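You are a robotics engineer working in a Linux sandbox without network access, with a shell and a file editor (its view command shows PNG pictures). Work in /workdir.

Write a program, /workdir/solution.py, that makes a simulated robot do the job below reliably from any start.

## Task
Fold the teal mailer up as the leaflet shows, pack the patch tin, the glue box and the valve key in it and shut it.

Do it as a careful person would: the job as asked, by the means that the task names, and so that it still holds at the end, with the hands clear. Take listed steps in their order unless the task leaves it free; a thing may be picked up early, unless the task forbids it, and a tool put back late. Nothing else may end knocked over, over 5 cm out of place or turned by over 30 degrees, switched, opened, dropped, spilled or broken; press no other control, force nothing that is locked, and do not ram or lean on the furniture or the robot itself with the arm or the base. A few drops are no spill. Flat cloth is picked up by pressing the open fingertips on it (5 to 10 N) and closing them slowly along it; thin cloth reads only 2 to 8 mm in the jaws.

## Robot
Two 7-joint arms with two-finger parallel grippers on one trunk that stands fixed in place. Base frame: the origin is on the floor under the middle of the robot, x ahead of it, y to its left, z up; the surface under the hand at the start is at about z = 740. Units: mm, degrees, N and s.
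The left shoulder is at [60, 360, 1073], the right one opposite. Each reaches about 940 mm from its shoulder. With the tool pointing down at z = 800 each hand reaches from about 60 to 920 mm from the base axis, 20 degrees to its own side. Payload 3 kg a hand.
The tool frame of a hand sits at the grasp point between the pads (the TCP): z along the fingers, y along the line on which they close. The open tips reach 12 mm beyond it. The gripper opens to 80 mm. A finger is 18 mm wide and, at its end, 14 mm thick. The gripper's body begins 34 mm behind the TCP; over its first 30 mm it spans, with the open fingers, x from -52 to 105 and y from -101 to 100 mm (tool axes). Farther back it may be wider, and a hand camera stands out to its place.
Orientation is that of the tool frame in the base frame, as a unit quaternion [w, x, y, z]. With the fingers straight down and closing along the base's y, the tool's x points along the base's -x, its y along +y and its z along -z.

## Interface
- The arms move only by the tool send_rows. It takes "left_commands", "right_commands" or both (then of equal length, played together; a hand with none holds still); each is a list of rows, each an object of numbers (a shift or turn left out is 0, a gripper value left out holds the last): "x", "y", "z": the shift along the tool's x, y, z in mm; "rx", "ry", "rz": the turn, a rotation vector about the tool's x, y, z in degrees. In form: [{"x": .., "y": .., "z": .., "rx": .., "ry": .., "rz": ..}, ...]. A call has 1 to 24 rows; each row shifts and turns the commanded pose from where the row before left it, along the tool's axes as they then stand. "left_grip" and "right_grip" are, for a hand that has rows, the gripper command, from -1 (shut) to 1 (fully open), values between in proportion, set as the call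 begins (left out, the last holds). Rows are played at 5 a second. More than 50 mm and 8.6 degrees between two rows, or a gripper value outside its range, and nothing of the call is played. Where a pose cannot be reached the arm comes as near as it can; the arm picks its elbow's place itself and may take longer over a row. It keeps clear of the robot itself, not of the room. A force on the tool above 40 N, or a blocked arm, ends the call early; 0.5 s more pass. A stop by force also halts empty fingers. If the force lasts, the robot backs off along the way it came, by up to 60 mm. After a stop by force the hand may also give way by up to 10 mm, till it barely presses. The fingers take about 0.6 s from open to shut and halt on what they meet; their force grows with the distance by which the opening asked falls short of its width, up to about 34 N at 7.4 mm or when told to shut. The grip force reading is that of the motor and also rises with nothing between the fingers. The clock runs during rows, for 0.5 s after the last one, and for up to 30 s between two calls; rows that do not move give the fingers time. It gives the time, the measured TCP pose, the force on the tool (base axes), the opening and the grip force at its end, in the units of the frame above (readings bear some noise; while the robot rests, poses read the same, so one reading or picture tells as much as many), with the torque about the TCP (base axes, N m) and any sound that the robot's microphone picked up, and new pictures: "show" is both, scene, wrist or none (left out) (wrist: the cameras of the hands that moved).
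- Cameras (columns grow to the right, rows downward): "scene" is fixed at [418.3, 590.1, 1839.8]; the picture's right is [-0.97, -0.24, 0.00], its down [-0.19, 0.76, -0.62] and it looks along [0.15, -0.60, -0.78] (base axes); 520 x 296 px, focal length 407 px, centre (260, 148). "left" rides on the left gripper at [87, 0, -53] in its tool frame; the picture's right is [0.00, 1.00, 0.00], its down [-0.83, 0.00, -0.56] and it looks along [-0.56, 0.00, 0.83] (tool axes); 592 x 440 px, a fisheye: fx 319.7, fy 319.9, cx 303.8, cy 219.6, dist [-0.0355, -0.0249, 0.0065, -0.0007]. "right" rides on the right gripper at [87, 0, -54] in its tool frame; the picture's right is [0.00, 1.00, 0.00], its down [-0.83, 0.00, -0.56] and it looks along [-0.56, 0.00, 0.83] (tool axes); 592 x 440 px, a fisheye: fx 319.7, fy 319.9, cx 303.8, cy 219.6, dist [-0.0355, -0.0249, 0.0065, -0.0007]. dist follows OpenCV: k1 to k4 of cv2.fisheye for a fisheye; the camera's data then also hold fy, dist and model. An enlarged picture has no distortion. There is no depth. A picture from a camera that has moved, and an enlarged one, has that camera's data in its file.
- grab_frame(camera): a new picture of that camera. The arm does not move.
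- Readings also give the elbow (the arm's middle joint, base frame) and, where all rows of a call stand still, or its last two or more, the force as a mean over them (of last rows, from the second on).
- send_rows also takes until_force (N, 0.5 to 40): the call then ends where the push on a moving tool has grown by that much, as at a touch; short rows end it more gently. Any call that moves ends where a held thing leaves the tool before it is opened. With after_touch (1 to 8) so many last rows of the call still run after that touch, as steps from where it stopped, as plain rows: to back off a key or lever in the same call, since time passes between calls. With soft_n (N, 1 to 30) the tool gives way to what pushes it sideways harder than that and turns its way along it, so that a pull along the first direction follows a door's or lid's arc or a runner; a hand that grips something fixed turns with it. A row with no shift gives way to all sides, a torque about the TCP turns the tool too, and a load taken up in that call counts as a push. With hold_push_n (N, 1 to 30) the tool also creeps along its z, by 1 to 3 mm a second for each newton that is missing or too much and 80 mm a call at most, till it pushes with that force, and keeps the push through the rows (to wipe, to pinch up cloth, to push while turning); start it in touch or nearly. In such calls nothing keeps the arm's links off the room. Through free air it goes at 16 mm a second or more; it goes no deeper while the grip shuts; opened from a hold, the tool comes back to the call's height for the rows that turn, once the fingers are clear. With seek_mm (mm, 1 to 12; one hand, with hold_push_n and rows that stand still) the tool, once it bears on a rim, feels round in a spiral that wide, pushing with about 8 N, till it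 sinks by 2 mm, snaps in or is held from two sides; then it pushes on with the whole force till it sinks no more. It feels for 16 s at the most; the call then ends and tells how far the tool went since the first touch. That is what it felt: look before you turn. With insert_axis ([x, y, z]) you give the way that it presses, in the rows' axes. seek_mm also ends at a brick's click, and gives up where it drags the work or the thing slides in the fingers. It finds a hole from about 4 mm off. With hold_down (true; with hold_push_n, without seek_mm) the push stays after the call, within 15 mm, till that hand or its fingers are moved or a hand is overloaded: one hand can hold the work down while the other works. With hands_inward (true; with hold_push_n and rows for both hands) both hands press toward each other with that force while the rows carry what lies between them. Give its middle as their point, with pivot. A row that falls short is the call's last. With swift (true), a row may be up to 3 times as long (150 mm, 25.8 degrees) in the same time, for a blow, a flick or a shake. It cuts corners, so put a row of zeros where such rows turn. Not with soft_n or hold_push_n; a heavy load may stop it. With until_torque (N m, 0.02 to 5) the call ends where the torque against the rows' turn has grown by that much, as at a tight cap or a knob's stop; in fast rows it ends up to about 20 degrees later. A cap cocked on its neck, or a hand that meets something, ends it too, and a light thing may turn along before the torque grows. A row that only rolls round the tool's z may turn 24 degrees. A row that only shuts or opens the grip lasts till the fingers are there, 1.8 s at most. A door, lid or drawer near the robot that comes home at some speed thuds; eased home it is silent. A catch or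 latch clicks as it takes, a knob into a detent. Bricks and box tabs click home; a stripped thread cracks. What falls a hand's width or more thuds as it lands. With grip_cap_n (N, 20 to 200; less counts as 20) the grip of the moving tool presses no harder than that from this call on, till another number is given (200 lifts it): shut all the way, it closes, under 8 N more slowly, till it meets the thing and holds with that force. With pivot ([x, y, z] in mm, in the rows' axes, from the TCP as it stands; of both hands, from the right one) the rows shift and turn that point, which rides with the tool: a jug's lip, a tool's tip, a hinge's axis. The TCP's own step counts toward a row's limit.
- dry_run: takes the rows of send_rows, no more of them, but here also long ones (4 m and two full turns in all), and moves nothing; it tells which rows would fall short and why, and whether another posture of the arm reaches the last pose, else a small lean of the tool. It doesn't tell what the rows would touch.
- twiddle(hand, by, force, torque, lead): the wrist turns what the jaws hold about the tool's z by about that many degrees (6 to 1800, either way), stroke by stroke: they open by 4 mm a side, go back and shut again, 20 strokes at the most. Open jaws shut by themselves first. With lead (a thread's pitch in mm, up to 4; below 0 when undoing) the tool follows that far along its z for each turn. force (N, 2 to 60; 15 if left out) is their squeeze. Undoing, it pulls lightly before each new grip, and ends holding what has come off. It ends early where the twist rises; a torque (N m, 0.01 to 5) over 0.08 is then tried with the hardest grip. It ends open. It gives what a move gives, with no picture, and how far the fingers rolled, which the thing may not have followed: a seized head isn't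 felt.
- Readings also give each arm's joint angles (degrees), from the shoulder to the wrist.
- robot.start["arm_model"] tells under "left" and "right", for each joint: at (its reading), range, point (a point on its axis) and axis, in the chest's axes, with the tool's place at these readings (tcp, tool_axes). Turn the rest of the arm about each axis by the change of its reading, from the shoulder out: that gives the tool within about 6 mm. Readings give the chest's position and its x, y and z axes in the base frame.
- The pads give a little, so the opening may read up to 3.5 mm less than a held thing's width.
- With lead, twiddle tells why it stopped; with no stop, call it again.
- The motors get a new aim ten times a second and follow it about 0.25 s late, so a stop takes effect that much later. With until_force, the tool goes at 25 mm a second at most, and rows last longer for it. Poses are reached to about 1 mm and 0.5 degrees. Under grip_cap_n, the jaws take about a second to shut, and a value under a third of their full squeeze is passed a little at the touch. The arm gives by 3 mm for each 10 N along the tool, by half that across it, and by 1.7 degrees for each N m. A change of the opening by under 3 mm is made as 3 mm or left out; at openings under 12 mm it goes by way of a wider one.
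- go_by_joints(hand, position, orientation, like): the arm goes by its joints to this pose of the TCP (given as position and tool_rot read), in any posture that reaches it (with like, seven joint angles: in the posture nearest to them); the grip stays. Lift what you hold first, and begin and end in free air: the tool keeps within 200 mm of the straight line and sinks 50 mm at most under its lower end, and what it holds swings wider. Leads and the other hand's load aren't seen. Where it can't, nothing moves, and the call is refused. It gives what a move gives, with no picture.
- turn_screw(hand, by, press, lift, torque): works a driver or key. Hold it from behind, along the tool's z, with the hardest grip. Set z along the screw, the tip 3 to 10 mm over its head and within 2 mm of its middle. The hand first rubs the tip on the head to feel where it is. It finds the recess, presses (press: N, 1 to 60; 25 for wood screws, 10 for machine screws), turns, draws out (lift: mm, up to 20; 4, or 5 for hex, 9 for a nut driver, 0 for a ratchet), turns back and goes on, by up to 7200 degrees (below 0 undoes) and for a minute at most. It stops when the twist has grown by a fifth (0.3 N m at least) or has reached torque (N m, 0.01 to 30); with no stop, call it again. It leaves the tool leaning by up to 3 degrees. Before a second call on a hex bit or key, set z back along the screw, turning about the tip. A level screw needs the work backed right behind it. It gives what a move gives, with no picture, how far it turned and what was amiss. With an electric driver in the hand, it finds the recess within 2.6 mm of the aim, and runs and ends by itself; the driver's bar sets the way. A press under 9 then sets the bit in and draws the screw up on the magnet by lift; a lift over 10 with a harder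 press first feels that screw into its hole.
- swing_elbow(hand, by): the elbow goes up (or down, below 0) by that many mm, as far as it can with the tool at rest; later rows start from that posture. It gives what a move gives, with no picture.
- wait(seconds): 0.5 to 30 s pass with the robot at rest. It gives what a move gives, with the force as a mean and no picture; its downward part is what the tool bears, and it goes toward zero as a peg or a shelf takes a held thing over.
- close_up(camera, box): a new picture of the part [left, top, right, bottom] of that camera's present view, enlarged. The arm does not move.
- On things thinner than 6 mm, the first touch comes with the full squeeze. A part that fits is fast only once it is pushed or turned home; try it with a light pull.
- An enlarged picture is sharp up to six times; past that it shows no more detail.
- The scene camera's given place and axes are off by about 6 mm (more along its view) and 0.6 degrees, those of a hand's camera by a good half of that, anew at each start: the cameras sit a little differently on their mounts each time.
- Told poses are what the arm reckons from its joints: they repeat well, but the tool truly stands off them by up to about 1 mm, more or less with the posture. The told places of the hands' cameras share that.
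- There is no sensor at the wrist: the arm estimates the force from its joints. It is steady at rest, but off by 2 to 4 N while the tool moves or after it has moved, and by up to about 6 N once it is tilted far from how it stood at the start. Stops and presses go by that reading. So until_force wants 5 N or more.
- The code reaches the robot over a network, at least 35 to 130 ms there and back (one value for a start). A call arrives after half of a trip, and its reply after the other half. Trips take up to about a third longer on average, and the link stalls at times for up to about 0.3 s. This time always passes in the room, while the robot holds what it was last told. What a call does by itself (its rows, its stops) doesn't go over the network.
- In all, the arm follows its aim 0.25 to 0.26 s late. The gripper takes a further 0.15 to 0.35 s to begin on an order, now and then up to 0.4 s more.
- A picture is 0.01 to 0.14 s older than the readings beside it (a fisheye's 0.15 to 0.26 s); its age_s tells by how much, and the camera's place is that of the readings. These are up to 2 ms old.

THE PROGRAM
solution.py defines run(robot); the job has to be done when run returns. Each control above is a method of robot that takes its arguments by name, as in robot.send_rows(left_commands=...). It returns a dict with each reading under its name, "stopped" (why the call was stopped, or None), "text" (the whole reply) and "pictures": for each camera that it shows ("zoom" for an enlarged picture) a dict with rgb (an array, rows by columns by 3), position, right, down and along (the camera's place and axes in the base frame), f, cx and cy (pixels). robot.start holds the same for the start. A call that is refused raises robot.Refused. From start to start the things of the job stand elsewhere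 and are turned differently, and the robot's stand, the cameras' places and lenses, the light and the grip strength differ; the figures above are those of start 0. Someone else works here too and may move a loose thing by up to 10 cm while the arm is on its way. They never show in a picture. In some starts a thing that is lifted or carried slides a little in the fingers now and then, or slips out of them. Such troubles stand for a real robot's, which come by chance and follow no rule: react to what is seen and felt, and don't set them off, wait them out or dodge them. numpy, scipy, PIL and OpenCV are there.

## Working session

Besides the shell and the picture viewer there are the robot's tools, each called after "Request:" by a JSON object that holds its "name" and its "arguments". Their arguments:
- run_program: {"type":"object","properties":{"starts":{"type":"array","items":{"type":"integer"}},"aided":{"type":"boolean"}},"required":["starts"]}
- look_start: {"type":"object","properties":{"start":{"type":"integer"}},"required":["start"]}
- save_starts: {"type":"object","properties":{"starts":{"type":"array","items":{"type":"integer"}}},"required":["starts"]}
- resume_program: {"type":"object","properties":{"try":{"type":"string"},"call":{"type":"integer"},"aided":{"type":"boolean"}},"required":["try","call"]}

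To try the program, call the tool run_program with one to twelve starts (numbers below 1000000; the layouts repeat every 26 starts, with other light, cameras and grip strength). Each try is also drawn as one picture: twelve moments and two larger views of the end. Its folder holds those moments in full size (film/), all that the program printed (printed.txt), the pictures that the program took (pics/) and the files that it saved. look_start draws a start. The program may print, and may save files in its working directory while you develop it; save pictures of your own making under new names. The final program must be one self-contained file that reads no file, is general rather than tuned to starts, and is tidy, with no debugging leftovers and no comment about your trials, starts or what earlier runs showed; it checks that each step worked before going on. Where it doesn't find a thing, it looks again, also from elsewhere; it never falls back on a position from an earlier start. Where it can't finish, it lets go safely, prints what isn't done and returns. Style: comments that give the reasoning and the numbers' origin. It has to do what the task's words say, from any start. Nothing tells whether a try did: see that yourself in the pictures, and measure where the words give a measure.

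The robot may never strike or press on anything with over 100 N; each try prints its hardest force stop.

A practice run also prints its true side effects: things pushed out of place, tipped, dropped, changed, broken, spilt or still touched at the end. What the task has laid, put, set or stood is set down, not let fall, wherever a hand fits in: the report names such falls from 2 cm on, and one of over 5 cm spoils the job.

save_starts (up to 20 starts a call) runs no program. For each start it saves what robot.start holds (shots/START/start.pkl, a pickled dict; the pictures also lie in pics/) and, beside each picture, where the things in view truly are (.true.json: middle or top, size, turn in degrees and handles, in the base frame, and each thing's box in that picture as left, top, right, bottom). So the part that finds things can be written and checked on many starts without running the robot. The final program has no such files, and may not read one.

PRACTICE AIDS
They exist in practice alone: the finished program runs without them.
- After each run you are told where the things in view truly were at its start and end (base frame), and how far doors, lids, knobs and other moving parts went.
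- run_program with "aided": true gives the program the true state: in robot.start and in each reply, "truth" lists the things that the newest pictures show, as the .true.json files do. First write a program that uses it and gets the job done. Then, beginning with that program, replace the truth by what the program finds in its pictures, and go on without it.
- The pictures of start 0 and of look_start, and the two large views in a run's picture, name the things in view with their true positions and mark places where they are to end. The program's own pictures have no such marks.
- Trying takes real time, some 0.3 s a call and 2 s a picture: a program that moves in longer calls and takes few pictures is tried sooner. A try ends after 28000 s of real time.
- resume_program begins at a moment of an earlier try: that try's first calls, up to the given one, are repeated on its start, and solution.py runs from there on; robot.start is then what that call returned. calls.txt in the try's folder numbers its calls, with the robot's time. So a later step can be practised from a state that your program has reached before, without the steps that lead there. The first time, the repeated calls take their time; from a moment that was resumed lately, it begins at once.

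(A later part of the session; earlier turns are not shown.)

Request:
{"name": "run_program", "arguments": {"starts": [14,16,17,18,19,20,21,22,23,24,25], "aided": true}}

```text
start 14: the program ran to its end; ended at 1176 s after 562 calls; force stops 4, the hardest at 40 N; side effects: none; picture: runs/073_start14/film.png
truly, at the start (base frame, mm): teal mailer middle [580.0, -56.0, 742.0], turned -116.0 degrees; patch tin middle [461.0, 148.0, 748.0], turned -58.0 degrees; teal mailer inside top [584.0, -58.0, 743.0], turned -116.0 degrees; glue box middle [438.0, -360.0, 748.0], turned 147.0 degrees; valve key middle [661.0, -338.0, 748.0], turned -146.0 degrees; teal mailer left inner wall middle [661.0, 106.0, 742.0], turned to -0.0 degrees (shut 90.0, open 0.0); teal mailer left wall top middle [647.0, 78.0, 742.0], turned to -0.0 degrees (shut 90.0, open 0.0); teal mailer left outer wall middle [632.0, 49.0, 742.0], turned to 0.0 degrees (shut 90.0, open 0.0); teal mailer left front ear middle [557.0, 75.0, 742.0], turned to 0.0 degrees (shut 90.0, open 0.0); teal mailer left back ear middle [699.0, 5.0, 741.0], turned to 0.0 degrees (shut 90.0, open 0.0); teal mailer left lid wing middle [767.0, -39.0, 741.0], turned to 0.0 degrees (shut 90.0, open 0.0); teal mailer front wall middle [509.0, -21.0, 742.0], turned to -0.0 degrees (shut 90.0, open 0.0); teal mailer right inner wall middle [500.0, -219.0, 742.0], turned to -0.0 degrees (shut 90.0, open 0.0); teal mailer back wall middle [653.0, -92.0, 741.0], turned to -0.0 degrees (shut 90.0, open 0.0); teal mailer right wall top middle [514.0, -191.0, 742.0], turned to -0.0 degrees (shut 90.0, open 0.0); teal mailer right outer wall middle [528.0, -162.0, 742.0], turned to 0.0 degrees (shut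 90.0, open 0.0)
truly, at the end (base frame, mm): teal mailer left wall top middle [564.0, 85.0, 800.0], turned to 82.8 degrees (shut 90.0, open 0.0); teal mailer right wall top middle [569.0, -85.0, 800.0], turned to 81.8 degrees (shut 90.0, open 0.0); teal mailer left outer wall middle [564.0, 89.0, 771.0], turned to 89.6 degrees (shut 90.0, open 0.0); teal mailer right outer wall middle [569.0, -88.0, 771.0], turned to 89.6 degrees (shut 90.0, open 0.0); teal mailer left inner wall middle [564.0, 82.0, 772.0], turned to 96.4 degrees (shut 90.0, open 0.0); teal mailer right inner wall middle [569.0, -81.0, 772.0], turned to 97.4 degrees (shut 90.0, open 0.0); teal mailer left lid wing middle [566.0, 74.0, 776.0], turned to 98.5 degrees (shut 90.0, open 0.0); teal mailer lid middle [567.0, 0.0, 797.0], turned to 91.3 degrees (shut 90.0, open 0.0); teal mailer front wall middle [515.0, -1.0, 770.0], turned to 89.1 degrees (shut 90.0, open 0.0); teal mailer tuck flap middle [518.0, -1.0, 769.0], turned to 88.2 degrees (shut 90.0, open 0.0); teal mailer back wall middle [618.0, 2.0, 771.0], turned to 91.3 degrees (shut 90.0, open 0.0)
truly, parts that move: teal mailer left inner wall turns from 90 (shut) to 0 (open) degrees: -0 at the start, -0 to 97.2 on the way, 96.4 at the end; teal mailer left wall top turns from 90 (shut) to 0 (open) degrees: -0 at the start, -0.1 to 97.1 on the way, 82.8 at the end; teal mailer left outer wall turns from 90 (shut) to 0 (open) degrees: 0 at the start, 0 to 90.4 on the way, 89.6 at the end; teal mailer left front ear turns from 90 (shut) to 0 (open) degrees: 0 at the start, -53.8 to 172 on the way, 89.4 at the end; teal mailer left back ear turns from 90 (shut) to 0 (open) degrees: 0 at the start, -7.1 to 90 on the way, 89.5 at the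 end; teal mailer left lid wing turns from 90 (shut) to 0 (open) degrees: 0 at the start, 0 to 164.2 on the way, 98.5 at the end; teal mailer front wall turns from 90 (shut) to 0 (open) degrees: -0 at the start, -0 to 153.4 on the way, 89.1 at the end; teal mailer right inner wall turns from 90 (shut) to 0 (open) degrees: -0 at the start, -0 to 98.6 on the way, 97.4 at the end
n562 The mailer is folded, packed and shut.

start 16: the program ran to its end; ended at 1094 s after 537 calls; force stops 0; side effects: none; picture: runs/073_start16/film.png
truly, at the start (base frame, mm): teal mailer middle [617.0, -70.0, 742.0], turned -76.0 degrees; patch tin middle [595.0, 244.0, 748.0], turned 30.0 degrees; teal mailer inside top [621.0, -69.0, 743.0], turned -76.0 degrees; glue box middle [625.0, -492.0, 748.0], turned -25.0 degrees; valve key middle [728.0, -340.0, 748.0], turned 165.0 degrees; teal mailer left inner wall middle [574.0, 107.0, 742.0], turned to -0.0 degrees (shut 90.0, open 0.0); teal mailer left wall top middle [582.0, 76.0, 742.0], turned to -0.0 degrees (shut 90.0, open 0.0); teal mailer left outer wall middle [589.0, 45.0, 742.0], turned to 0.0 degrees (shut 90.0, open 0.0); teal mailer left back ear middle [669.0, 53.0, 741.0], turned to 0.0 degrees (shut 90.0, open 0.0); teal mailer left front ear middle [515.0, 16.0, 742.0], turned to 0.0 degrees (shut 90.0, open 0.0); teal mailer left lid wing middle [749.0, 63.0, 741.0], turned to 0.0 degrees (shut 90.0, open 0.0); teal mailer back wall middle [695.0, -51.0, 741.0], turned to -0.0 degrees (shut 90.0, open 0.0); teal mailer front wall middle [539.0, -88.0, 742.0], turned to -0.0 degrees (shut 90.0, open 0.0); teal mailer right inner wall middle [659.0, -246.0, 742.0], turned to -0.0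 degrees (shut 90.0, open 0.0); teal mailer right front ear middle [565.0, -193.0, 742.0], turned to 0.0 degrees (shut 90.0, open 0.0); teal mailer right wall top middle [652.0, -215.0, 742.0], turned to -0.0 degrees (shut 90.0, open 0.0)
truly, at the end (base frame, mm): teal mailer left wall top middle [568.0, 79.0, 800.0], turned to 84.9 degrees (shut 90.0, open 0.0); teal mailer right wall top middle [581.0, -91.0, 800.0], turned to 82.3 degrees (shut 90.0, open 0.0); teal mailer left outer wall middle [567.0, 82.0, 771.0], turned to 89.5 degrees (shut 90.0, open 0.0); teal mailer right outer wall middle [581.0, -94.0, 771.0], turned to 89.6 degrees (shut 90.0, open 0.0); teal mailer left inner wall middle [568.0, 75.0, 772.0], turned to 94.3 degrees (shut 90.0, open 0.0); teal mailer right inner wall middle [580.0, -87.0, 772.0], turned to 96.9 degrees (shut 90.0, open 0.0); teal mailer left lid wing middle [570.0, 66.0, 777.0], turned to 103.2 degrees (shut 90.0, open 0.0); teal mailer lid middle [574.0, -6.0, 797.0], turned to 91.3 degrees (shut 90.0, open 0.0); teal mailer front wall middle [522.0, -10.0, 770.0], turned to 89.1 degrees (shut 90.0, open 0.0); teal mailer tuck flap middle [525.0, -10.0, 769.0], turned to 88.2 degrees (shut 90.0, open 0.0); teal mailer back wall middle [625.0, -2.0, 771.0], turned to 91.3 degrees (shut 90.0, open 0.0)
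truly, parts that move: teal mailer left inner wall turns from 90 (shut) to 0 (open) degrees: -0 at the start, -0 to 110.5 on the way, 94.3 at the end; teal mailer left wall top turns from 90 (shut) to 0 (open) degrees: -0 at the start, -0.1 to 97.6 on the way, 84.9 at the end; teal mailer left outer wall turns from 90 (shut) to 0 (open) degrees: 0 at the start, 0 to 90.5 on the way, 89.5 at the end; teal mailer left back ear turns from 90 (shut) to 0 (open) degrees: 0 at the start, -5.1 to 90.5 on the way, 89.5 at the end; teal mailer left front ear turns from 90 (shut) to 0 (open) degrees: 0 at the start, -27.9 to 172 on the way, 89.4 at the end; teal mailer left lid wing turns from 90 (shut) to 0 (open) degrees: 0 at the start, 0 to 172 on the way, 103.2 at the end; teal mailer back wall turns from 90 (shut) to 0 (open) degrees: -0 at the start, -0 to 91.3 on the way, 91.3 at the end; teal mailer front wall turns from 90 (shut) to 0 (open) degrees: -0 at the start, -0 to 146.9 on the way, 89.1 at the end
n442 fold the tuck: a pose is out of reach
n537 The mailer is folded, packed and shut.

start 17: the program ran to its end; ended at 1066 s after 539 calls; force stops 1, the hardest at 40 N; side effects: none; picture: runs/073_start17/film.png
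truly, at the start (base frame, mm): teal mailer middle [613.0, -23.0, 742.0], turned -74.0 degrees; patch tin middle [765.0, 284.0, 748.0], turned -12.0 degrees; teal mailer inside top [617.0, -22.0, 743.0], turned -74.0 degrees; glue box middle [597.0, -361.0, 748.0], turned 78.0 degrees; valve key middle [527.0, -245.0, 748.0], turned -136.0 degrees; teal mailer left front ear middle [507.0, 59.0, 742.0], turned to 0.0 degrees (shut 90.0, open 0.0); teal mailer left wall top middle [572.0, 121.0, 742.0], turned to -0.0 degrees (shut 90.0, open 0.0); teal mailer left inner wall middle [563.0, 152.0, 742.0], turned to -0.0 degrees (shut 90.0, open 0.0); teal mailer left outer wall middle [581.0, 90.0, 742.0], turned to 0.0 degrees (shut 90.0, open 0.0); teal mailer right front ear middle [566.0, -148.0, 741.0], turned to 0.0 degrees (shut 90.0, open 0.0); teal mailer left back ear middle [660.0, 102.0, 741.0], turned to 0.0 degrees (shut 90.0, open 0.0); teal mailer front wall middle [535.0, -45.0, 742.0], turned to -0.0 degrees (shut 90.0, open 0.0); teal mailer right inner wall middle [662.0, -197.0, 742.0], turned to -0.0 degrees (shut 90.0, open 0.0); teal mailer right wall top middle [653.0, -167.0, 742.0], turned to -0.0 degrees (shut 90.0, open 0.0); teal mailer right outer wall middle [645.0, -136.0, 742.0], turned to 0.0 degrees (shut 90.0, open 0.0); teal mailer back wall middle [690.0, -1.0, 741.0], turned to -0.0 degrees (shut 90.0, open 0.0)
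truly, at the end (base frame, mm): teal mailer right wall top middle [567.0, -89.0, 800.0], turned to 82.8 degrees (shut 90.0, open 0.0); teal mailer left wall top middle [564.0, 81.0, 800.0], turned to 82.3 degrees (shut 90.0, open 0.0); teal mailer right outer wall middle [568.0, -93.0, 771.0], turned to 89.6 degrees (shut 90.0, open 0.0); teal mailer left outer wall middle [564.0, 84.0, 771.0], turned to 89.6 degrees (shut 90.0, open 0.0); teal mailer right inner wall middle [567.0, -85.0, 772.0], turned to 96.4 degrees (shut 90.0, open 0.0); teal mailer left inner wall middle [564.0, 77.0, 772.0], turned to 96.9 degrees (shut 90.0, open 0.0); teal mailer left lid wing middle [565.0, 70.0, 776.0], turned to 98.9 degrees (shut 90.0, open 0.0); teal mailer lid middle [566.0, -4.0, 797.0], turned to 91.3 degrees (shut 90.0, open 0.0); teal mailer front wall middle [514.0, -5.0, 770.0], turned to 89.1 degrees (shut 90.0, open 0.0); teal mailer tuck flap middle [517.0, -5.0, 769.0], turned to 88.2 degrees (shut 90.0, open 0.0); teal mailer back wall middle [616.0, -3.0, 771.0], turned to 91.3 degrees (shut 90.0, open 0.0)
truly, parts that move: teal mailer left front ear turns from 90 (shut) to 0 (open) degrees: 0 at the start, -48.6 to 172 on the way, 89.4 at the end; teal mailer left wall top turns from 90 (shut) to 0 (open) degrees: -0 at the start, -0.1 to 97.9 on the way, 82.3 at the end; teal mailer left inner wall turns from 90 (shut) to 0 (open) degrees: -0 at the start, -0 to 110.3 on the way, 96.9 at the end; teal mailer left outer wall turns from 90 (shut) to 0 (open) degrees: 0 at the start, 0 to 90.4 on the way, 89.6 at the end; teal mailer right front ear turns from 90 (shut) to 0 (open) degrees: 0 at the start, -48.6 to 172 on the way, 89.4 at the end; teal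 mailer left back ear turns from 90 (shut) to 0 (open) degrees: 0 at the start, -5.6 to 90 on the way, 89.5 at the end; teal mailer front wall turns from 90 (shut) to 0 (open) degrees: -0 at the start, -0 to 152.1 on the way, 89.1 at the end; teal mailer right inner wall turns from 90 (shut) to 0 (open) degrees: -0 at the start, -0 to 110.5 on the way, 96.4 at the end
n57 set the valve key aside: the fingers closed to 0.0 mm
n539 The mailer is folded, packed and shut.

start 18: the program ran to its end; ended at 1054 s after 531 calls; force stops 0; side effects: none; picture: runs/073_start18/film.png
truly, at the start (base frame, mm): teal mailer middle [512.0, -63.0, 742.0], turned -65.0 degrees; patch tin middle [561.0, 260.0, 748.0], turned -139.0 degrees; teal mailer inside top [516.0, -61.0, 743.0], turned -65.0 degrees; glue box middle [570.0, -383.0, 748.0], turned 148.0 degrees; valve key middle [754.0, -208.0, 748.0], turned -108.0 degrees; teal mailer left back ear middle [538.0, 68.0, 741.0], turned to 0.0 degrees (shut 90.0, open 0.0); teal mailer left lid wing middle [615.0, 94.0, 741.0], turned to 0.0 degrees (shut 90.0, open 0.0); teal mailer right front ear middle [486.0, -193.0, 742.0], turned to 0.0 degrees (shut 90.0, open 0.0); teal mailer left outer wall middle [462.0, 44.0, 742.0], turned to 0.0 degrees (shut 90.0, open 0.0); teal mailer left wall top middle [449.0, 73.0, 742.0], turned to -0.0 degrees (shut 90.0, open 0.0); teal mailer back wall middle [585.0, -28.0, 741.0], turned to -0.0 degrees (shut 90.0, open 0.0); teal mailer lid middle [657.0, 5.0, 741.0], turned to 0.0 degrees (shut 90.0, open 0.0); teal mailer left inner wall middle [436.0, 102.0, 742.0], turned to -0.0 degrees (shut 90.0, open 0.0); teal mailer right inner wall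 middle [589.0, -227.0, 742.0], turned to -0.0 degrees (shut 90.0, open 0.0); teal mailer right wall top middle [575.0, -198.0, 742.0], turned to -0.0 degrees (shut 90.0, open 0.0); teal mailer right outer wall middle [562.0, -169.0, 742.0], turned to 0.0 degrees (shut 90.0, open 0.0)
truly, at the end (base frame, mm): teal mailer right wall top middle [557.0, -85.0, 800.0], turned to 82.1 degrees (shut 90.0, open 0.0); teal mailer left wall top middle [551.0, 85.0, 800.0], turned to 81.8 degrees (shut 90.0, open 0.0); teal mailer right outer wall middle [557.0, -88.0, 771.0], turned to 89.6 degrees (shut 90.0, open 0.0); teal mailer left outer wall middle [550.0, 89.0, 771.0], turned to 89.6 degrees (shut 90.0, open 0.0); teal mailer right inner wall middle [557.0, -81.0, 772.0], turned to 97.1 degrees (shut 90.0, open 0.0); teal mailer left inner wall middle [551.0, 81.0, 772.0], turned to 97.4 degrees (shut 90.0, open 0.0); teal mailer left lid wing middle [552.0, 75.0, 776.0], turned to 96.9 degrees (shut 90.0, open 0.0); teal mailer lid middle [554.0, 0.0, 797.0], turned to 91.3 degrees (shut 90.0, open 0.0); teal mailer front wall middle [502.0, -2.0, 770.0], turned to 89.1 degrees (shut 90.0, open 0.0); teal mailer tuck flap middle [505.0, -2.0, 769.0], turned to 88.2 degrees (shut 90.0, open 0.0); teal mailer back wall middle [604.0, 2.0, 771.0], turned to 91.3 degrees (shut 90.0, open 0.0)
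truly, parts that move: teal mailer left back ear turns from 90 (shut) to 0 (open) degrees: 0 at the start, -5.4 to 90 on the way, 89.5 at the end; teal mailer left lid wing turns from 90 (shut) to 0 (open) degrees: 0 at the start, 0 to 163.3 on the way, 96.9 at the end; teal mailer right front ear turns from 90 (shut) to 0 (open) degrees: 0 at the start, -50.9 to 172 on the way, 89.4 at the end; teal mailer left outer wall turns from 90 (shut) to 0 (open) degrees: 0 at the start, 0 to 90.4 on the way, 89.6 at the end; teal mailer left wall top turns from 90 (shut) to 0 (open) degrees: -0 at the start, -0.1 to 96.4 on the way, 81.8 at the end; teal mailer back wall turns from 90 (shut) to 0 (open) degrees: -0 at the start, -0 to 91.3 on the way, 91.3 at the end; teal mailer lid turns from 90 (shut) to 0 (open) degrees: 0 at the start, -2.9 to 91.3 on the way, 91.3 at the end; teal mailer left inner wall turns from 90 (shut) to 0 (open) degrees: -0 at the start, -0 to 110.7 on the way, 97.4 at the end
n531 The mailer is folded, packed and shut.

start 19: the program ran to its end; ended at 1140 s after 591 calls; force stops 9, the hardest at 40 N; side effects: none; picture: runs/073_start19/film.png
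truly, at the start (base frame, mm): teal mailer middle [465.0, -114.0, 742.0], turned -124.0 degrees; patch tin middle [541.0, 251.0, 748.0], turned 120.0 degrees; teal mailer inside top [468.0, -117.0, 743.0], turned -124.0 degrees; glue box middle [412.0, -436.0, 748.0], turned -118.0 degrees; valve key middle [647.0, -468.0, 748.0], turned -46.0 degrees; teal mailer left front ear middle [458.0, 19.0, 742.0], turned to 0.0 degrees (shut 90.0, open 0.0); teal mailer front wall middle [398.0, -70.0, 741.0], turned to -0.0 degrees (shut 90.0, open 0.0); teal mailer left outer wall middle [529.0, -17.0, 742.0], turned to 0.0 degrees (shut 90.0, open 0.0); teal mailer left wall top middle [547.0, 10.0, 742.0], turned to -0.0 degrees (shut 90.0, open 0.0); teal mailer right lid wing middle [544.0, -284.0, 741.0], turned to 0.0 degrees (shut 90.0, open 0.0); teal mailer left inner wall middle [565.0, 37.0, 742.0], turned to -0.0 degrees (shut 90.0, open 0.0); teal mailer right back ear middle [471.0, -248.0, 741.0], turned to -0.0 degrees (shut 90.0, open 0.0); teal mailer right inner wall middle [364.0, -266.0, 742.0], turned to -0.0 degrees (shut 90.0, open 0.0); teal mailer right wall top middle [382.0, -239.0, 742.0], turned to -0.0 degrees (shut 90.0, open 0.0); teal mailer right outer wall middle [400.0, -212.0, 742.0], turned to 0.0 degrees (shut 90.0, open 0.0); teal mailer left back ear middle [590.0, -69.0, 742.0], turned to -0.0 degrees (shut 90.0, open 0.0)
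truly, at the end (base frame, mm): teal mailer left wall top middle [559.0, 89.0, 800.0], turned to 84.5 degrees (shut 90.0, open 0.0); teal mailer right wall top middle [563.0, -81.0, 800.0], turned to 87.3 degrees (shut 90.0, open 0.0); teal mailer right outer wall middle [563.0, -84.0, 771.0], turned to 89.5 degrees (shut 90.0, open 0.0); teal mailer left outer wall middle [559.0, 93.0, 771.0], turned to 89.5 degrees (shut 90.0, open 0.0); teal mailer left inner wall middle [559.0, 86.0, 772.0], turned to 94.7 degrees (shut 90.0, open 0.0); teal mailer right inner wall middle [563.0, -77.0, 772.0], turned to 92.0 degrees (shut 90.0, open 0.0); teal mailer left lid wing middle [560.0, 79.0, 776.0], turned to 95.3 degrees (shut 90.0, open 0.0); teal mailer lid middle [561.0, 4.0, 797.0], turned to 91.3 degrees (shut 90.0, open 0.0); teal mailer front wall middle [509.0, 3.0, 770.0], turned to 89.1 degrees (shut 90.0, open 0.0); teal mailer tuck flap middle [512.0, 3.0, 769.0], turned to 88.2 degrees (shut 90.0, open 0.0); teal mailer back wall middle [612.0, 6.0, 771.0], turned to 91.3 degrees (shut 90.0, open 0.0); leaflet middle [928.0, -200.0, 873.0], turned -84.0 degrees
truly, parts that move: teal mailer left front ear turns from 90 (shut) to 0 (open) degrees: 0 at the start, -53.3 to 172 on the way, 89.4 at the end; teal mailer front wall turns from 90 (shut) to 0 (open) degrees: -0 at the start, -0 to 153.3 on the way, 89.1 at the end; teal mailer left outer wall turns from 90 (shut) to 0 (open) degrees: 0 at the start, 0 to 90.4 on the way, 89.5 at the end; teal mailer left wall top turns from 90 (shut) to 0 (open) degrees: -0 at the start, -0.1 to 96.2 on the way, 84.5 at the end; teal mailer right lid wing turns from 90 (shut) to 0 (open) degrees: 0 at the start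, -0.2 to 163.5 on the way, 96.4 at the end; teal mailer left inner wall turns from 90 (shut) to 0 (open) degrees: -0 at the start, -0 to 109.7 on the way, 94.7 at the end; teal mailer right back ear turns from 90 (shut) to 0 (open) degrees: -0 at the start, -1.2 to 90 on the way, 89.4 at the end; teal mailer right inner wall turns from 90 (shut) to 0 (open) degrees: -0 at the start, -0 to 110 on the way, 92 at the end
n193 slide the mailer in: stopped in row 12 (left hand): the force on the tool passed its limit at 40 N (the readin
n381 pack the glue box: stopped in row 9 (right hand): the held thing left the tool; the commanded pose is now the 
n407 pack the glue box: the fingers met something on the way down
n591 The mailer is folded, packed and shut.

start 20: the program ran to its end; ended at 1029 s after 522 calls; force stops 0; side effects: none; picture: runs/073_start20/film.png
truly, at the start (base frame, mm): teal mailer middle [611.0, -97.0, 742.0], turned -103.0 degrees; patch tin middle [688.0, 248.0, 748.0], turned -17.0 degrees; teal mailer inside top [615.0, -98.0, 743.0], turned -103.0 degrees; glue box middle [668.0, -336.0, 748.0], turned -2.0 degrees; valve key middle [842.0, -316.0, 748.0], turned -76.0 degrees; teal mailer right inner wall middle [570.0, -274.0, 742.0], turned to -0.0 degrees (shut 90.0, open 0.0); teal mailer right front ear middle [510.0, -184.0, 742.0], turned to 0.0 degrees (shut 90.0, open 0.0); teal mailer right wall top middle [577.0, -243.0, 742.0], turned to -0.0 degrees (shut 90.0, open 0.0); teal mailer right outer wall middle [585.0, -212.0, 742.0], turned to 0.0 degrees (shut 90.0, open 0.0); teal mailer right back ear middle [664.0, -220.0, 741.0], turned to -0.0 degrees (shut 90.0, open 0.0); teal mailer front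 wall middle [533.0, -79.0, 742.0], turned to -0.0 degrees (shut 90.0, open 0.0); teal mailer left inner wall middle [652.0, 79.0, 742.0], turned to -0.0 degrees (shut 90.0, open 0.0); teal mailer left front ear middle [559.0, 25.0, 742.0], turned to 0.0 degrees (shut 90.0, open 0.0); teal mailer left wall top middle [645.0, 49.0, 742.0], turned to -0.0 degrees (shut 90.0, open 0.0); teal mailer left outer wall middle [638.0, 17.0, 742.0], turned to 0.0 degrees (shut 90.0, open 0.0); teal mailer back wall middle [690.0, -115.0, 741.0], turned to -0.0 degrees (shut 90.0, open 0.0)
truly, at the end (base frame, mm): teal mailer left wall top middle [576.0, 76.0, 800.0], turned to 80.1 degrees (shut 90.0, open 0.0); teal mailer right wall top middle [576.0, -94.0, 800.0], turned to 82.4 degrees (shut 90.0, open 0.0); teal mailer left outer wall middle [576.0, 79.0, 771.0], turned to 89.6 degrees (shut 90.0, open 0.0); teal mailer right outer wall middle [576.0, -98.0, 771.0], turned to 89.6 degrees (shut 90.0, open 0.0); teal mailer left inner wall middle [576.0, 72.0, 772.0], turned to 99.1 degrees (shut 90.0, open 0.0); teal mailer right inner wall middle [576.0, -90.0, 772.0], turned to 96.8 degrees (shut 90.0, open 0.0); teal mailer left lid wing middle [577.0, 64.0, 776.0], turned to 100.3 degrees (shut 90.0, open 0.0); teal mailer lid middle [576.0, -9.0, 797.0], turned to 91.3 degrees (shut 90.0, open 0.0); teal mailer front wall middle [524.0, -9.0, 770.0], turned to 89.1 degrees (shut 90.0, open 0.0); teal mailer tuck flap middle [527.0, -9.0, 769.0], turned to 88.2 degrees (shut 90.0, open 0.0); teal mailer back wall middle [627.0, -9.0, 771.0], turned to 91.3 degrees (shut 90.0, open 0.0)
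truly, parts that move: teal mailer right inner wall turns from 90 (shut) to 0 (open) degrees: -0 at the start, -0 to 110.2 on the way, 96.8 at the end; teal mailer right front ear turns from 90 (shut) to 0 (open) degrees: 0 at the start, -45.3 to 172 on the way, 89.4 at the end; teal mailer right wall top turns from 90 (shut) to 0 (open) degrees: -0 at the start, -0 to 99.2 on the way, 82.4 at the end; teal mailer right outer wall turns from 90 (shut) to 0 (open) degrees: 0 at the start, 0 to 90.4 on the way, 89.6 at the end; teal mailer right back ear turns from 90 (shut) to 0 (open) degrees: -0 at the start, -1.1 to 89.9 on the way, 89.4 at the end; teal mailer front wall turns from 90 (shut) to 0 (open) degrees: -0 at the start, -0 to 151.2 on the way, 89.1 at the end; teal mailer left inner wall turns from 90 (shut) to 0 (open) degrees: -0 at the start, -0 to 111 on the way, 99.1 at the end; teal mailer left front ear turns from 90 (shut) to 0 (open) degrees: 0 at the start, -45.3 to 172 on the way, 89.4 at the end
n38 set the glue box aside: the fingers closed to 0.0 mm
n522 The mailer is folded, packed and shut.

start 21: the program ran to its end; ended at 1014 s after 511 calls; force stops 1, the hardest at 40 N; side effects: none; picture: runs/073_start21/film.png
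truly, at the start (base frame, mm): teal mailer middle [579.0, -91.0, 742.0], turned -63.0 degrees; patch tin middle [666.0, 224.0, 748.0], turned -27.0 degrees; teal mailer inside top [583.0, -89.0, 743.0], turned -63.0 degrees; glue box middle [561.0, -323.0, 748.0], turned 174.0 degrees; valve key middle [546.0, -438.0, 748.0], turned -2.0 degrees; teal mailer left lid wing middle [677.0, 69.0, 741.0], turned to 0.0 degrees (shut 90.0, open 0.0); teal mailer left back ear middle [601.0, 41.0, 741.0], turned to 0.0 degrees (shut 90.0, open 0.0); teal mailer lid middle [721.0, -18.0, 741.0], turned to 0.0 degrees (shut 90.0, open 0.0); teal mailer left wall top middle [511.0, 43.0, 742.0], turned to -0.0 degrees (shut 90.0, open 0.0); teal mailer left outer wall middle [526.0, 14.0, 742.0], turned to 0.0 degrees (shut 90.0, open 0.0); teal mailer left inner wall middle [497.0, 71.0, 742.0], turned to -0.0 degrees (shut 90.0, open 0.0); teal mailer back wall middle [651.0, -54.0, 741.0], turned to -0.0 degrees (shut 90.0, open 0.0); teal mailer tuck flap middle [788.0, 16.0, 741.0], turned to 0.0 degrees (shut 90.0, open 0.0); teal mailer right front ear middle [558.0, -223.0, 742.0], turned to 0.0 degrees (shut 90.0, open 0.0); teal mailer front wall middle [508.0, -127.0, 742.0], turned to -0.0 degrees (shut 90.0, open 0.0); teal mailer left front ear middle [460.0, -31.0, 742.0], turned to 0.0 degrees (shut 90.0, open 0.0)
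truly, at the end (base frame, mm): teal mailer right wall top middle [560.0, -84.0, 800.0], turned to 82.1 degrees (shut 90.0, open 0.0); teal mailer left wall top middle [549.0, 86.0, 800.0], turned to 82.3 degrees (shut 90.0, open 0.0); teal mailer right outer wall middle [560.0, -87.0, 771.0], turned to 89.6 degrees (shut 90.0, open 0.0); teal mailer left outer wall middle [549.0, 90.0, 771.0], turned to 89.6 degrees (shut 90.0, open 0.0); teal mailer right inner wall middle [560.0, -80.0, 772.0], turned to 97.1 degrees (shut 90.0, open 0.0); teal mailer left inner wall middle [549.0, 83.0, 772.0], turned to 96.9 degrees (shut 90.0, open 0.0); teal mailer left lid wing middle [551.0, 74.0, 776.0], turned to 101.1 degrees (shut 90.0, open 0.0); teal mailer lid middle [555.0, 1.0, 797.0], turned to 91.3 degrees (shut 90.0, open 0.0); teal mailer front wall middle [503.0, -2.0, 770.0], turned to 89.1 degrees (shut 90.0, open 0.0); teal mailer tuck flap middle [506.0, -2.0, 769.0], turned to 88.2 degrees (shut 90.0, open 0.0); teal mailer back wall middle [605.0, 5.0, 771.0], turned to 91.3 degrees (shut 90.0, open 0.0); leaflet middle [920.0, -183.0, 873.0], turned -97.0 degrees
truly, parts that move: teal mailer left lid wing turns from 90 (shut) to 0 (open) degrees: 0 at the start, 0 to 172 on the way, 101.1 at the end; teal mailer left back ear turns from 90 (shut) to 0 (open) degrees: 0 at the start, -6.1 to 90 on the way, 89.5 at the end; teal mailer lid turns from 90 (shut) to 0 (open) degrees: 0 at the start, -2.9 to 91.3 on the way, 91.3 at the end; teal mailer left wall top turns from 90 (shut) to 0 (open) degrees: -0 at the start, -0.1 to 97.7 on the way, 82.3 at the end; teal mailer left outer wall turns from 90 (shut) to 0 (open) degrees: 0 at the start, 0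 to 90.4 on the way, 89.6 at the end; teal mailer left inner wall turns from 90 (shut) to 0 (open) degrees: -0 at the start, -0 to 110.4 on the way, 96.9 at the end; teal mailer back wall turns from 90 (shut) to 0 (open) degrees: -0 at the start, -0 to 91.3 on the way, 91.3 at the end; teal mailer tuck flap turns from 90 (shut) to 0 (open) degrees: 0 at the start, -0.8 to 136.1 on the way, 88.2 at the end
n511 The mailer is folded, packed and shut.

start 22: the program ran to its end; ended at 1090 s after 556 calls; force stops 1, the hardest at 40 N; side effects: none; picture: runs/073_start22/film.png
truly, at the start (base frame, mm): teal mailer middle [562.0, 71.0, 742.0], turned -92.0 degrees; patch tin middle [455.0, 262.0, 748.0], turned 148.0 degrees; teal mailer inside top [566.0, 71.0, 743.0], turned -92.0 degrees; glue box middle [666.0, -201.0, 748.0], turned 167.0 degrees; valve key middle [481.0, -334.0, 748.0], turned 63.0 degrees; teal mailer left back ear middle [645.0, 176.0, 741.0], turned to 0.0 degrees (shut 90.0, open 0.0); teal mailer left wall top middle [567.0, 221.0, 742.0], turned to -0.0 degrees (shut 90.0, open 0.0); teal mailer left outer wall middle [566.0, 188.0, 742.0], turned to 0.0 degrees (shut 90.0, open 0.0); teal mailer left inner wall middle [568.0, 252.0, 742.0], turned to -0.0 degrees (shut 90.0, open 0.0); teal mailer left lid wing middle [725.0, 164.0, 741.0], turned to 0.0 degrees (shut 90.0, open 0.0); teal mailer left front ear middle [487.0, 181.0, 742.0], turned to 0.0 degrees (shut 90.0, open 0.0); teal mailer back wall middle [643.0, 68.0, 741.0], turned to -0.0 degrees (shut 90.0, open 0.0); teal mailer lid middle [721.0, 66.0, 741.0], turned to 0.0 degrees (shut 90.0, open 0.0); teal mailer front wall middle [482.0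, 74.0, 742.0], turned to -0.0 degrees (shut 90.0, open 0.0); teal mailer tuck flap middle [797.0, 63.0, 741.0], turned to 0.0 degrees (shut 90.0, open 0.0); teal mailer right back ear middle [637.0, -39.0, 742.0], turned to -0.0 degrees (shut 90.0, open 0.0)
truly, at the end (base frame, mm): teal mailer right wall top middle [561.0, -78.0, 800.0], turned to 79.5 degrees (shut 90.0, open 0.0); teal mailer left wall top middle [545.0, 91.0, 800.0], turned to 78.1 degrees (shut 90.0, open 0.0); teal mailer right outer wall middle [561.0, -82.0, 771.0], turned to 89.6 degrees (shut 90.0, open 0.0); teal mailer left outer wall middle [545.0, 95.0, 771.0], turned to 89.6 degrees (shut 90.0, open 0.0); teal mailer right inner wall middle [560.0, -74.0, 773.0], turned to 99.7 degrees (shut 90.0, open 0.0); teal mailer left inner wall middle [546.0, 88.0, 773.0], turned to 101.0 degrees (shut 90.0, open 0.0); teal mailer left lid wing middle [547.0, 80.0, 776.0], turned to 99.9 degrees (shut 90.0, open 0.0); teal mailer lid middle [553.0, 7.0, 797.0], turned to 91.3 degrees (shut 90.0, open 0.0); teal mailer front wall middle [501.0, 2.0, 770.0], turned to 89.1 degrees (shut 90.0, open 0.0); teal mailer tuck flap middle [504.0, 2.0, 769.0], turned to 88.2 degrees (shut 90.0, open 0.0); teal mailer back wall middle [604.0, 11.0, 771.0], turned to 91.3 degrees (shut 90.0, open 0.0)
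truly, parts that move: teal mailer left back ear turns from 90 (shut) to 0 (open) degrees: 0 at the start, -5.5 to 90 on the way, 89.5 at the end; teal mailer left wall top turns from 90 (shut) to 0 (open) degrees: -0 at the start, -0.1 to 96.2 on the way, 78.1 at the end; teal mailer left outer wall turns from 90 (shut) to 0 (open) degrees: 0 at the start, 0 to 90.4 on the way, 89.6 at the end; teal mailer left inner wall turns from 90 (shut) to 0 (open) degrees: -0 at the start, -0 to 110 on the way, 101 at the end; teal mailer left lid wing turns from 90 (shut) to 0 (open) degrees: 0 at the start, 0 to 166.6 on the way, 99.9 at the end; teal mailer left front ear turns from 90 (shut) to 0 (open) degrees: 0 at the start, -45.7 to 172 on the way, 89.5 at the end; teal mailer back wall turns from 90 (shut) to 0 (open) degrees: -0 at the start, -0 to 91.3 on the way, 91.3 at the end; teal mailer lid turns from 90 (shut) to 0 (open) degrees: 0 at the start, -3.2 to 91.3 on the way, 91.3 at the end
n38 set the glue box aside: the fingers closed to 0.0 mm
n556 The mailer is folded, packed and shut.

start 23: the program ran to its end; ended at 1060 s after 539 calls; force stops 0; side effects: none; picture: runs/073_start23/film.png
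truly, at the start (base frame, mm): teal mailer middle [556.0, -111.0, 742.0], turned -69.0 degrees; patch tin middle [636.0, 196.0, 748.0], turned 149.0 degrees; teal mailer inside top [560.0, -110.0, 743.0], turned -69.0 degrees; glue box middle [801.0, -238.0, 748.0], turned 32.0 degrees; valve key middle [803.0, -345.0, 748.0], turned -15.0 degrees; teal mailer right inner wall middle [621.0, -281.0, 742.0], turned to -0.0 degrees (shut 90.0, open 0.0); teal mailer right wall top middle [609.0, -251.0, 742.0], turned to -0.0 degrees (shut 90.0, open 0.0); teal mailer right front ear middle [520.0, -240.0, 742.0], turned to 0.0 degrees (shut 90.0, open 0.0); teal mailer right outer wall middle [598.0, -221.0, 742.0], turned to 0.0 degrees (shut 90.0, open 0.0); teal mailer left inner wall middle [491.0, 58.0, 742.0], turned to -0.0 degrees (shut 90.0, open 0.0); teal mailer left wall top middle [502.0, 29.0, 742.0], turned to -0.0 degrees (shut 90.0, open 0.0); teal mailer right back ear middle [668.0, -183.0, 742.0], turned to -0.0 degrees (shut 90.0, open 0.0); teal mailer left outer wall middle [514.0, -1.0, 742.0], turned to 0.0 degrees (shut 90.0, open 0.0); teal mailer left front ear middle [444.0, -39.0, 741.0], turned to 0.0 degrees (shut 90.0, open 0.0); teal mailer left back ear middle [591.0, 17.0, 741.0], turned to 0.0 degrees (shut 90.0, open 0.0); teal mailer front wall middle [481.0, -140.0, 741.0], turned to -0.0 degrees (shut 90.0, open 0.0)
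truly, at the end (base frame, mm): teal mailer left wall top middle [566.0, 78.0, 800.0], turned to 80.5 degrees (shut 90.0, open 0.0); teal mailer right wall top middle [561.0, -93.0, 800.0], turned to 80.8 degrees (shut 90.0, open 0.0); teal mailer right outer wall middle [561.0, -96.0, 771.0], turned to 89.6 degrees (shut 90.0, open 0.0); teal mailer left outer wall middle [566.0, 81.0, 771.0], turned to 89.6 degrees (shut 90.0, open 0.0); teal mailer left inner wall middle [566.0, 74.0, 772.0], turned to 98.7 degrees (shut 90.0, open 0.0); teal mailer right inner wall middle [561.0, -89.0, 772.0], turned to 98.4 degrees (shut 90.0, open 0.0); teal mailer left lid wing middle [567.0, 66.0, 776.0], turned to 100.6 degrees (shut 90.0, open 0.0); teal mailer lid middle [564.0, -7.0, 797.0], turned to 91.3 degrees (shut 90.0, open 0.0); teal mailer front wall middle [512.0, -6.0, 770.0], turned to 89.1 degrees (shut 90.0, open 0.0); teal mailer tuck flap middle [515.0, -6.0, 769.0], turned to 88.2 degrees (shut 90.0, open 0.0); teal mailer back wall middle [614.0, -9.0, 771.0], turned to 91.3 degrees (shut 90.0, open 0.0)
truly, parts that move: teal mailer right inner wall turns from 90 (shut) to 0 (open) degrees: -0 at the start, -0 to 109.2 on the way, 98.4 at the end; teal mailer right wall top turns from 90 (shut) to 0 (open) degrees: -0 at the start, -0 to 99.4 on the way, 80.8 at the end; teal mailer right front ear turns from 90 (shut) to 0 (open) degrees: 0 at the start, -49.6 to 172 on the way, 89.4 at the end; teal mailer right outer wall turns from 90 (shut) to 0 (open) degrees: 0 at the start, 0 to 90.4 on the way, 89.6 at the end; teal mailer left inner wall turns from 90 (shut) to 0 (open) degrees: -0 at the start, -0 to 110.5 on the way, 98.7 at the end;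 teal mailer left wall top turns from 90 (shut) to 0 (open) degrees: -0 at the start, -0.1 to 97.7 on the way, 80.5 at the end; teal mailer right back ear turns from 90 (shut) to 0 (open) degrees: -0 at the start, -1.1 to 90 on the way, 89.5 at the end; teal mailer left outer wall turns from 90 (shut) to 0 (open) degrees: 0 at the start, 0 to 90.4 on the way, 89.6 at the end
n357 pack the glue box: stopped in row 1 (right hand): the held thing left the tool; the commanded pose is now the 
n539 The mailer is folded, packed and shut.

start 24: the program ran to its end; ended at 1090 s after 545 calls; force stops 5, the hardest at 40 N; side effects: none; picture: runs/073_start24/film.png
truly, at the start (base frame, mm): teal mailer middle [496.0, -48.0, 742.0], turned -115.0 degrees; patch tin middle [456.0, 175.0, 748.0], turned 81.0 degrees; teal mailer inside top [500.0, -49.0, 743.0], turned -115.0 degrees; glue box middle [509.0, -456.0, 748.0], turned 37.0 degrees; valve key middle [571.0, -349.0, 748.0], turned -155.0 degrees; teal mailer left wall top middle [559.0, 89.0, 742.0], turned to -0.0 degrees (shut 90.0, open 0.0); teal mailer left inner wall middle [572.0, 117.0, 742.0], turned to -0.0 degrees (shut 90.0, open 0.0); teal mailer left outer wall middle [545.0, 59.0, 742.0], turned to 0.0 degrees (shut 90.0, open 0.0); teal mailer left front ear middle [469.0, 83.0, 742.0], turned to 0.0 degrees (shut 90.0, open 0.0); teal mailer left back ear middle [613.0, 17.0, 741.0], turned to 0.0 degrees (shut 90.0, open 0.0); teal mailer front wall middle [423.0, -14.0, 742.0], turned to -0.0 degrees (shut 90.0, open 0.0); teal mailer left lid wing middle [682.0, -25.0, 741.0], turned to 0.0 degrees (shut 90.0, open 0.0); teal mailer back wall middle [570.0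, -81.0, 741.0], turned to -0.0 degrees (shut 90.0, open 0.0); teal mailer right inner wall middle [421.0, -213.0, 742.0], turned to -0.0 degrees (shut 90.0, open 0.0); teal mailer right back ear middle [523.0, -178.0, 741.0], turned to -0.0 degrees (shut 90.0, open 0.0); teal mailer lid middle [641.0, -114.0, 741.0], turned to 0.0 degrees (shut 90.0, open 0.0)
truly, at the end (base frame, mm): teal mailer right wall top middle [568.0, -84.0, 800.0], turned to 81.1 degrees (shut 90.0, open 0.0); teal mailer left wall top middle [560.0, 86.0, 800.0], turned to 80.3 degrees (shut 90.0, open 0.0); teal mailer right outer wall middle [568.0, -87.0, 771.0], turned to 89.6 degrees (shut 90.0, open 0.0); teal mailer left outer wall middle [560.0, 89.0, 771.0], turned to 89.6 degrees (shut 90.0, open 0.0); teal mailer right inner wall middle [568.0, -80.0, 772.0], turned to 98.1 degrees (shut 90.0, open 0.0); teal mailer left inner wall middle [561.0, 82.0, 772.0], turned to 98.9 degrees (shut 90.0, open 0.0); teal mailer left lid wing middle [562.0, 74.0, 776.0], turned to 100.1 degrees (shut 90.0, open 0.0); teal mailer lid middle [565.0, 1.0, 797.0], turned to 91.3 degrees (shut 90.0, open 0.0); teal mailer front wall middle [512.0, -1.0, 770.0], turned to 89.1 degrees (shut 90.0, open 0.0); teal mailer tuck flap middle [515.0, -1.0, 769.0], turned to 88.2 degrees (shut 90.0, open 0.0); teal mailer back wall middle [615.0, 3.0, 771.0], turned to 91.3 degrees (shut 90.0, open 0.0); leaflet middle [875.0, -132.0, 873.0], turned -101.0 degrees
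truly, parts that move: teal mailer left wall top turns from 90 (shut) to 0 (open) degrees: -0 at the start, -0.1 to 96.6 on the way, 80.3 at the end; teal mailer left inner wall turns from 90 (shut) to 0 (open) degrees: -0 at the start, -0 to 99.9 on the way, 98.9 at the end; teal mailer left outer wall turns from 90 (shut) to 0 (open) degrees: 0 at the start, 0 to 90.4 on the way, 89.6 at the end; teal mailer left front ear turns from 90 (shut) to 0 (open) degrees: 0 at the start, -53.1 to 172 on the way, 89.4 at the end; teal mailer left back ear turns from 90 (shut) to 0 (open) degrees: 0 at the start, -6.2 to 90 on the way, 89.5 at the end; teal mailer front wall turns from 90 (shut) to 0 (open) degrees: -0 at the start, -0 to 153.3 on the way, 89.1 at the end; teal mailer left lid wing turns from 90 (shut) to 0 (open) degrees: 0 at the start, 0 to 167 on the way, 100.1 at the end; teal mailer back wall turns from 90 (shut) to 0 (open) degrees: -0 at the start, -0 to 91.3 on the way, 91.3 at the end
n545 The mailer is folded, packed and shut.

start 25: the program ran to its end; ended at 1100 s after 558 calls; force stops 1, the hardest at 40 N; side effects: none; picture: runs/073_start25/film.png
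truly, at the start (base frame, mm): teal mailer middle [577.0, -69.0, 742.0], turned -83.0 degrees; patch tin middle [618.0, 298.0, 748.0], turned 167.0 degrees; teal mailer inside top [581.0, -68.0, 743.0], turned -83.0 degrees; glue box middle [444.0, -200.0, 748.0], turned 109.0 degrees; valve key middle [731.0, -252.0, 748.0], turned -154.0 degrees; teal mailer left inner wall middle [555.0, 111.0, 742.0], turned to -0.0 degrees (shut 90.0, open 0.0); teal mailer left wall top middle [559.0, 80.0, 742.0], turned to -0.0 degrees (shut 90.0, open 0.0); teal mailer right inner wall middle [598.0, -249.0, 742.0], turned to -0.0 degrees (shut 90.0, open 0.0); teal mailer left outer wall middle [563.0, 48.0, 742.0], turned to 0.0 degrees (shut 90.0, open 0.0); teal mailer right wall top middle [594.0, -218.0, 742.0], turned to -0.0 degrees (shut 90.0, open 0.0); teal mailer left back ear middle [642.0, 47.0, 742.0], turned to -0.0 degrees (shut 90.0, open 0.0); teal mailer right outer wall middle [591.0, -185.0, 742.0], turned to 0.0 degrees (shut 90.0, open 0.0); teal mailer right back ear middle [668.0, -166.0, 741.0], turned to -0.0 degrees (shut 90.0, open 0.0); teal mailer left front ear middle [485.0, 29.0, 742.0], turned to 0.0 degrees (shut 90.0, open 0.0); teal mailer right front ear middle [511.0, -185.0, 742.0], turned to 0.0 degrees (shut 90.0, open 0.0); teal mailer left lid wing middle [724.0, 48.0, 741.0], turned to 0.0 degrees (shut 90.0, open 0.0)
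truly, at the end (base frame, mm): teal mailer right wall top middle [566.0, -84.0, 800.0], turned to 82.6 degrees (shut 90.0, open 0.0); teal mailer left wall top middle [555.0, 86.0, 800.0], turned to 79.7 degrees (shut 90.0, open 0.0); teal mailer right outer wall middle [566.0, -88.0, 771.0], turned to 89.6 degrees (shut 90.0, open 0.0); teal mailer left outer wall middle [555.0, 89.0, 771.0], turned to 89.6 degrees (shut 90.0, open 0.0); teal mailer right inner wall middle [565.0, -80.0, 772.0], turned to 96.6 degrees (shut 90.0, open 0.0); teal mailer left inner wall middle [555.0, 82.0, 773.0], turned to 99.5 degrees (shut 90.0, open 0.0); teal mailer left lid wing middle [557.0, 75.0, 776.0], turned to 97.8 degrees (shut 90.0, open 0.0); teal mailer lid middle [561.0, 1.0, 797.0], turned to 91.3 degrees (shut 90.0, open 0.0); teal mailer front wall middle [509.0, -2.0, 770.0], turned to 89.1 degrees (shut 90.0, open 0.0); teal mailer tuck flap middle [512.0, -2.0, 769.0], turned to 88.2 degrees (shut 90.0, open 0.0); teal mailer back wall middle [611.0, 4.0, 771.0], turned to 91.3 degrees (shut 90.0, open 0.0)
truly, parts that move: teal mailer left inner wall turns from 90 (shut) to 0 (open) degrees: -0 at the start, -0 to 106.7 on the way, 99.5 at the end; teal mailer left wall top turns from 90 (shut) to 0 (open) degrees: -0 at the start, -0.1 to 96 on the way, 79.7 at the end; teal mailer right inner wall turns from 90 (shut) to 0 (open) degrees: -0 at the start, -0 to 109 on the way, 96.6 at the end; teal mailer left outer wall turns from 90 (shut) to 0 (open) degrees: 0 at the start, 0 to 90.4 on the way, 89.6 at the end; teal mailer right wall top turns from 90 (shut) to 0 (open) degrees: -0 at the start, -0 to 99.3 on the way, 82.6 at the end; teal mailer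 left back ear turns from 90 (shut) to 0 (open) degrees: -0 at the start, -6 to 90 on the way, 89.5 at the end; teal mailer right outer wall turns from 90 (shut) to 0 (open) degrees: 0 at the start, 0 to 90.4 on the way, 89.6 at the end; teal mailer right back ear turns from 90 (shut) to 0 (open) degrees: -0 at the start, -1.1 to 90 on the way, 89.4 at the end
n38 set the glue box aside: the fingers closed to 0.0 mm
n558 The mailer is folded, packed and shut.
```

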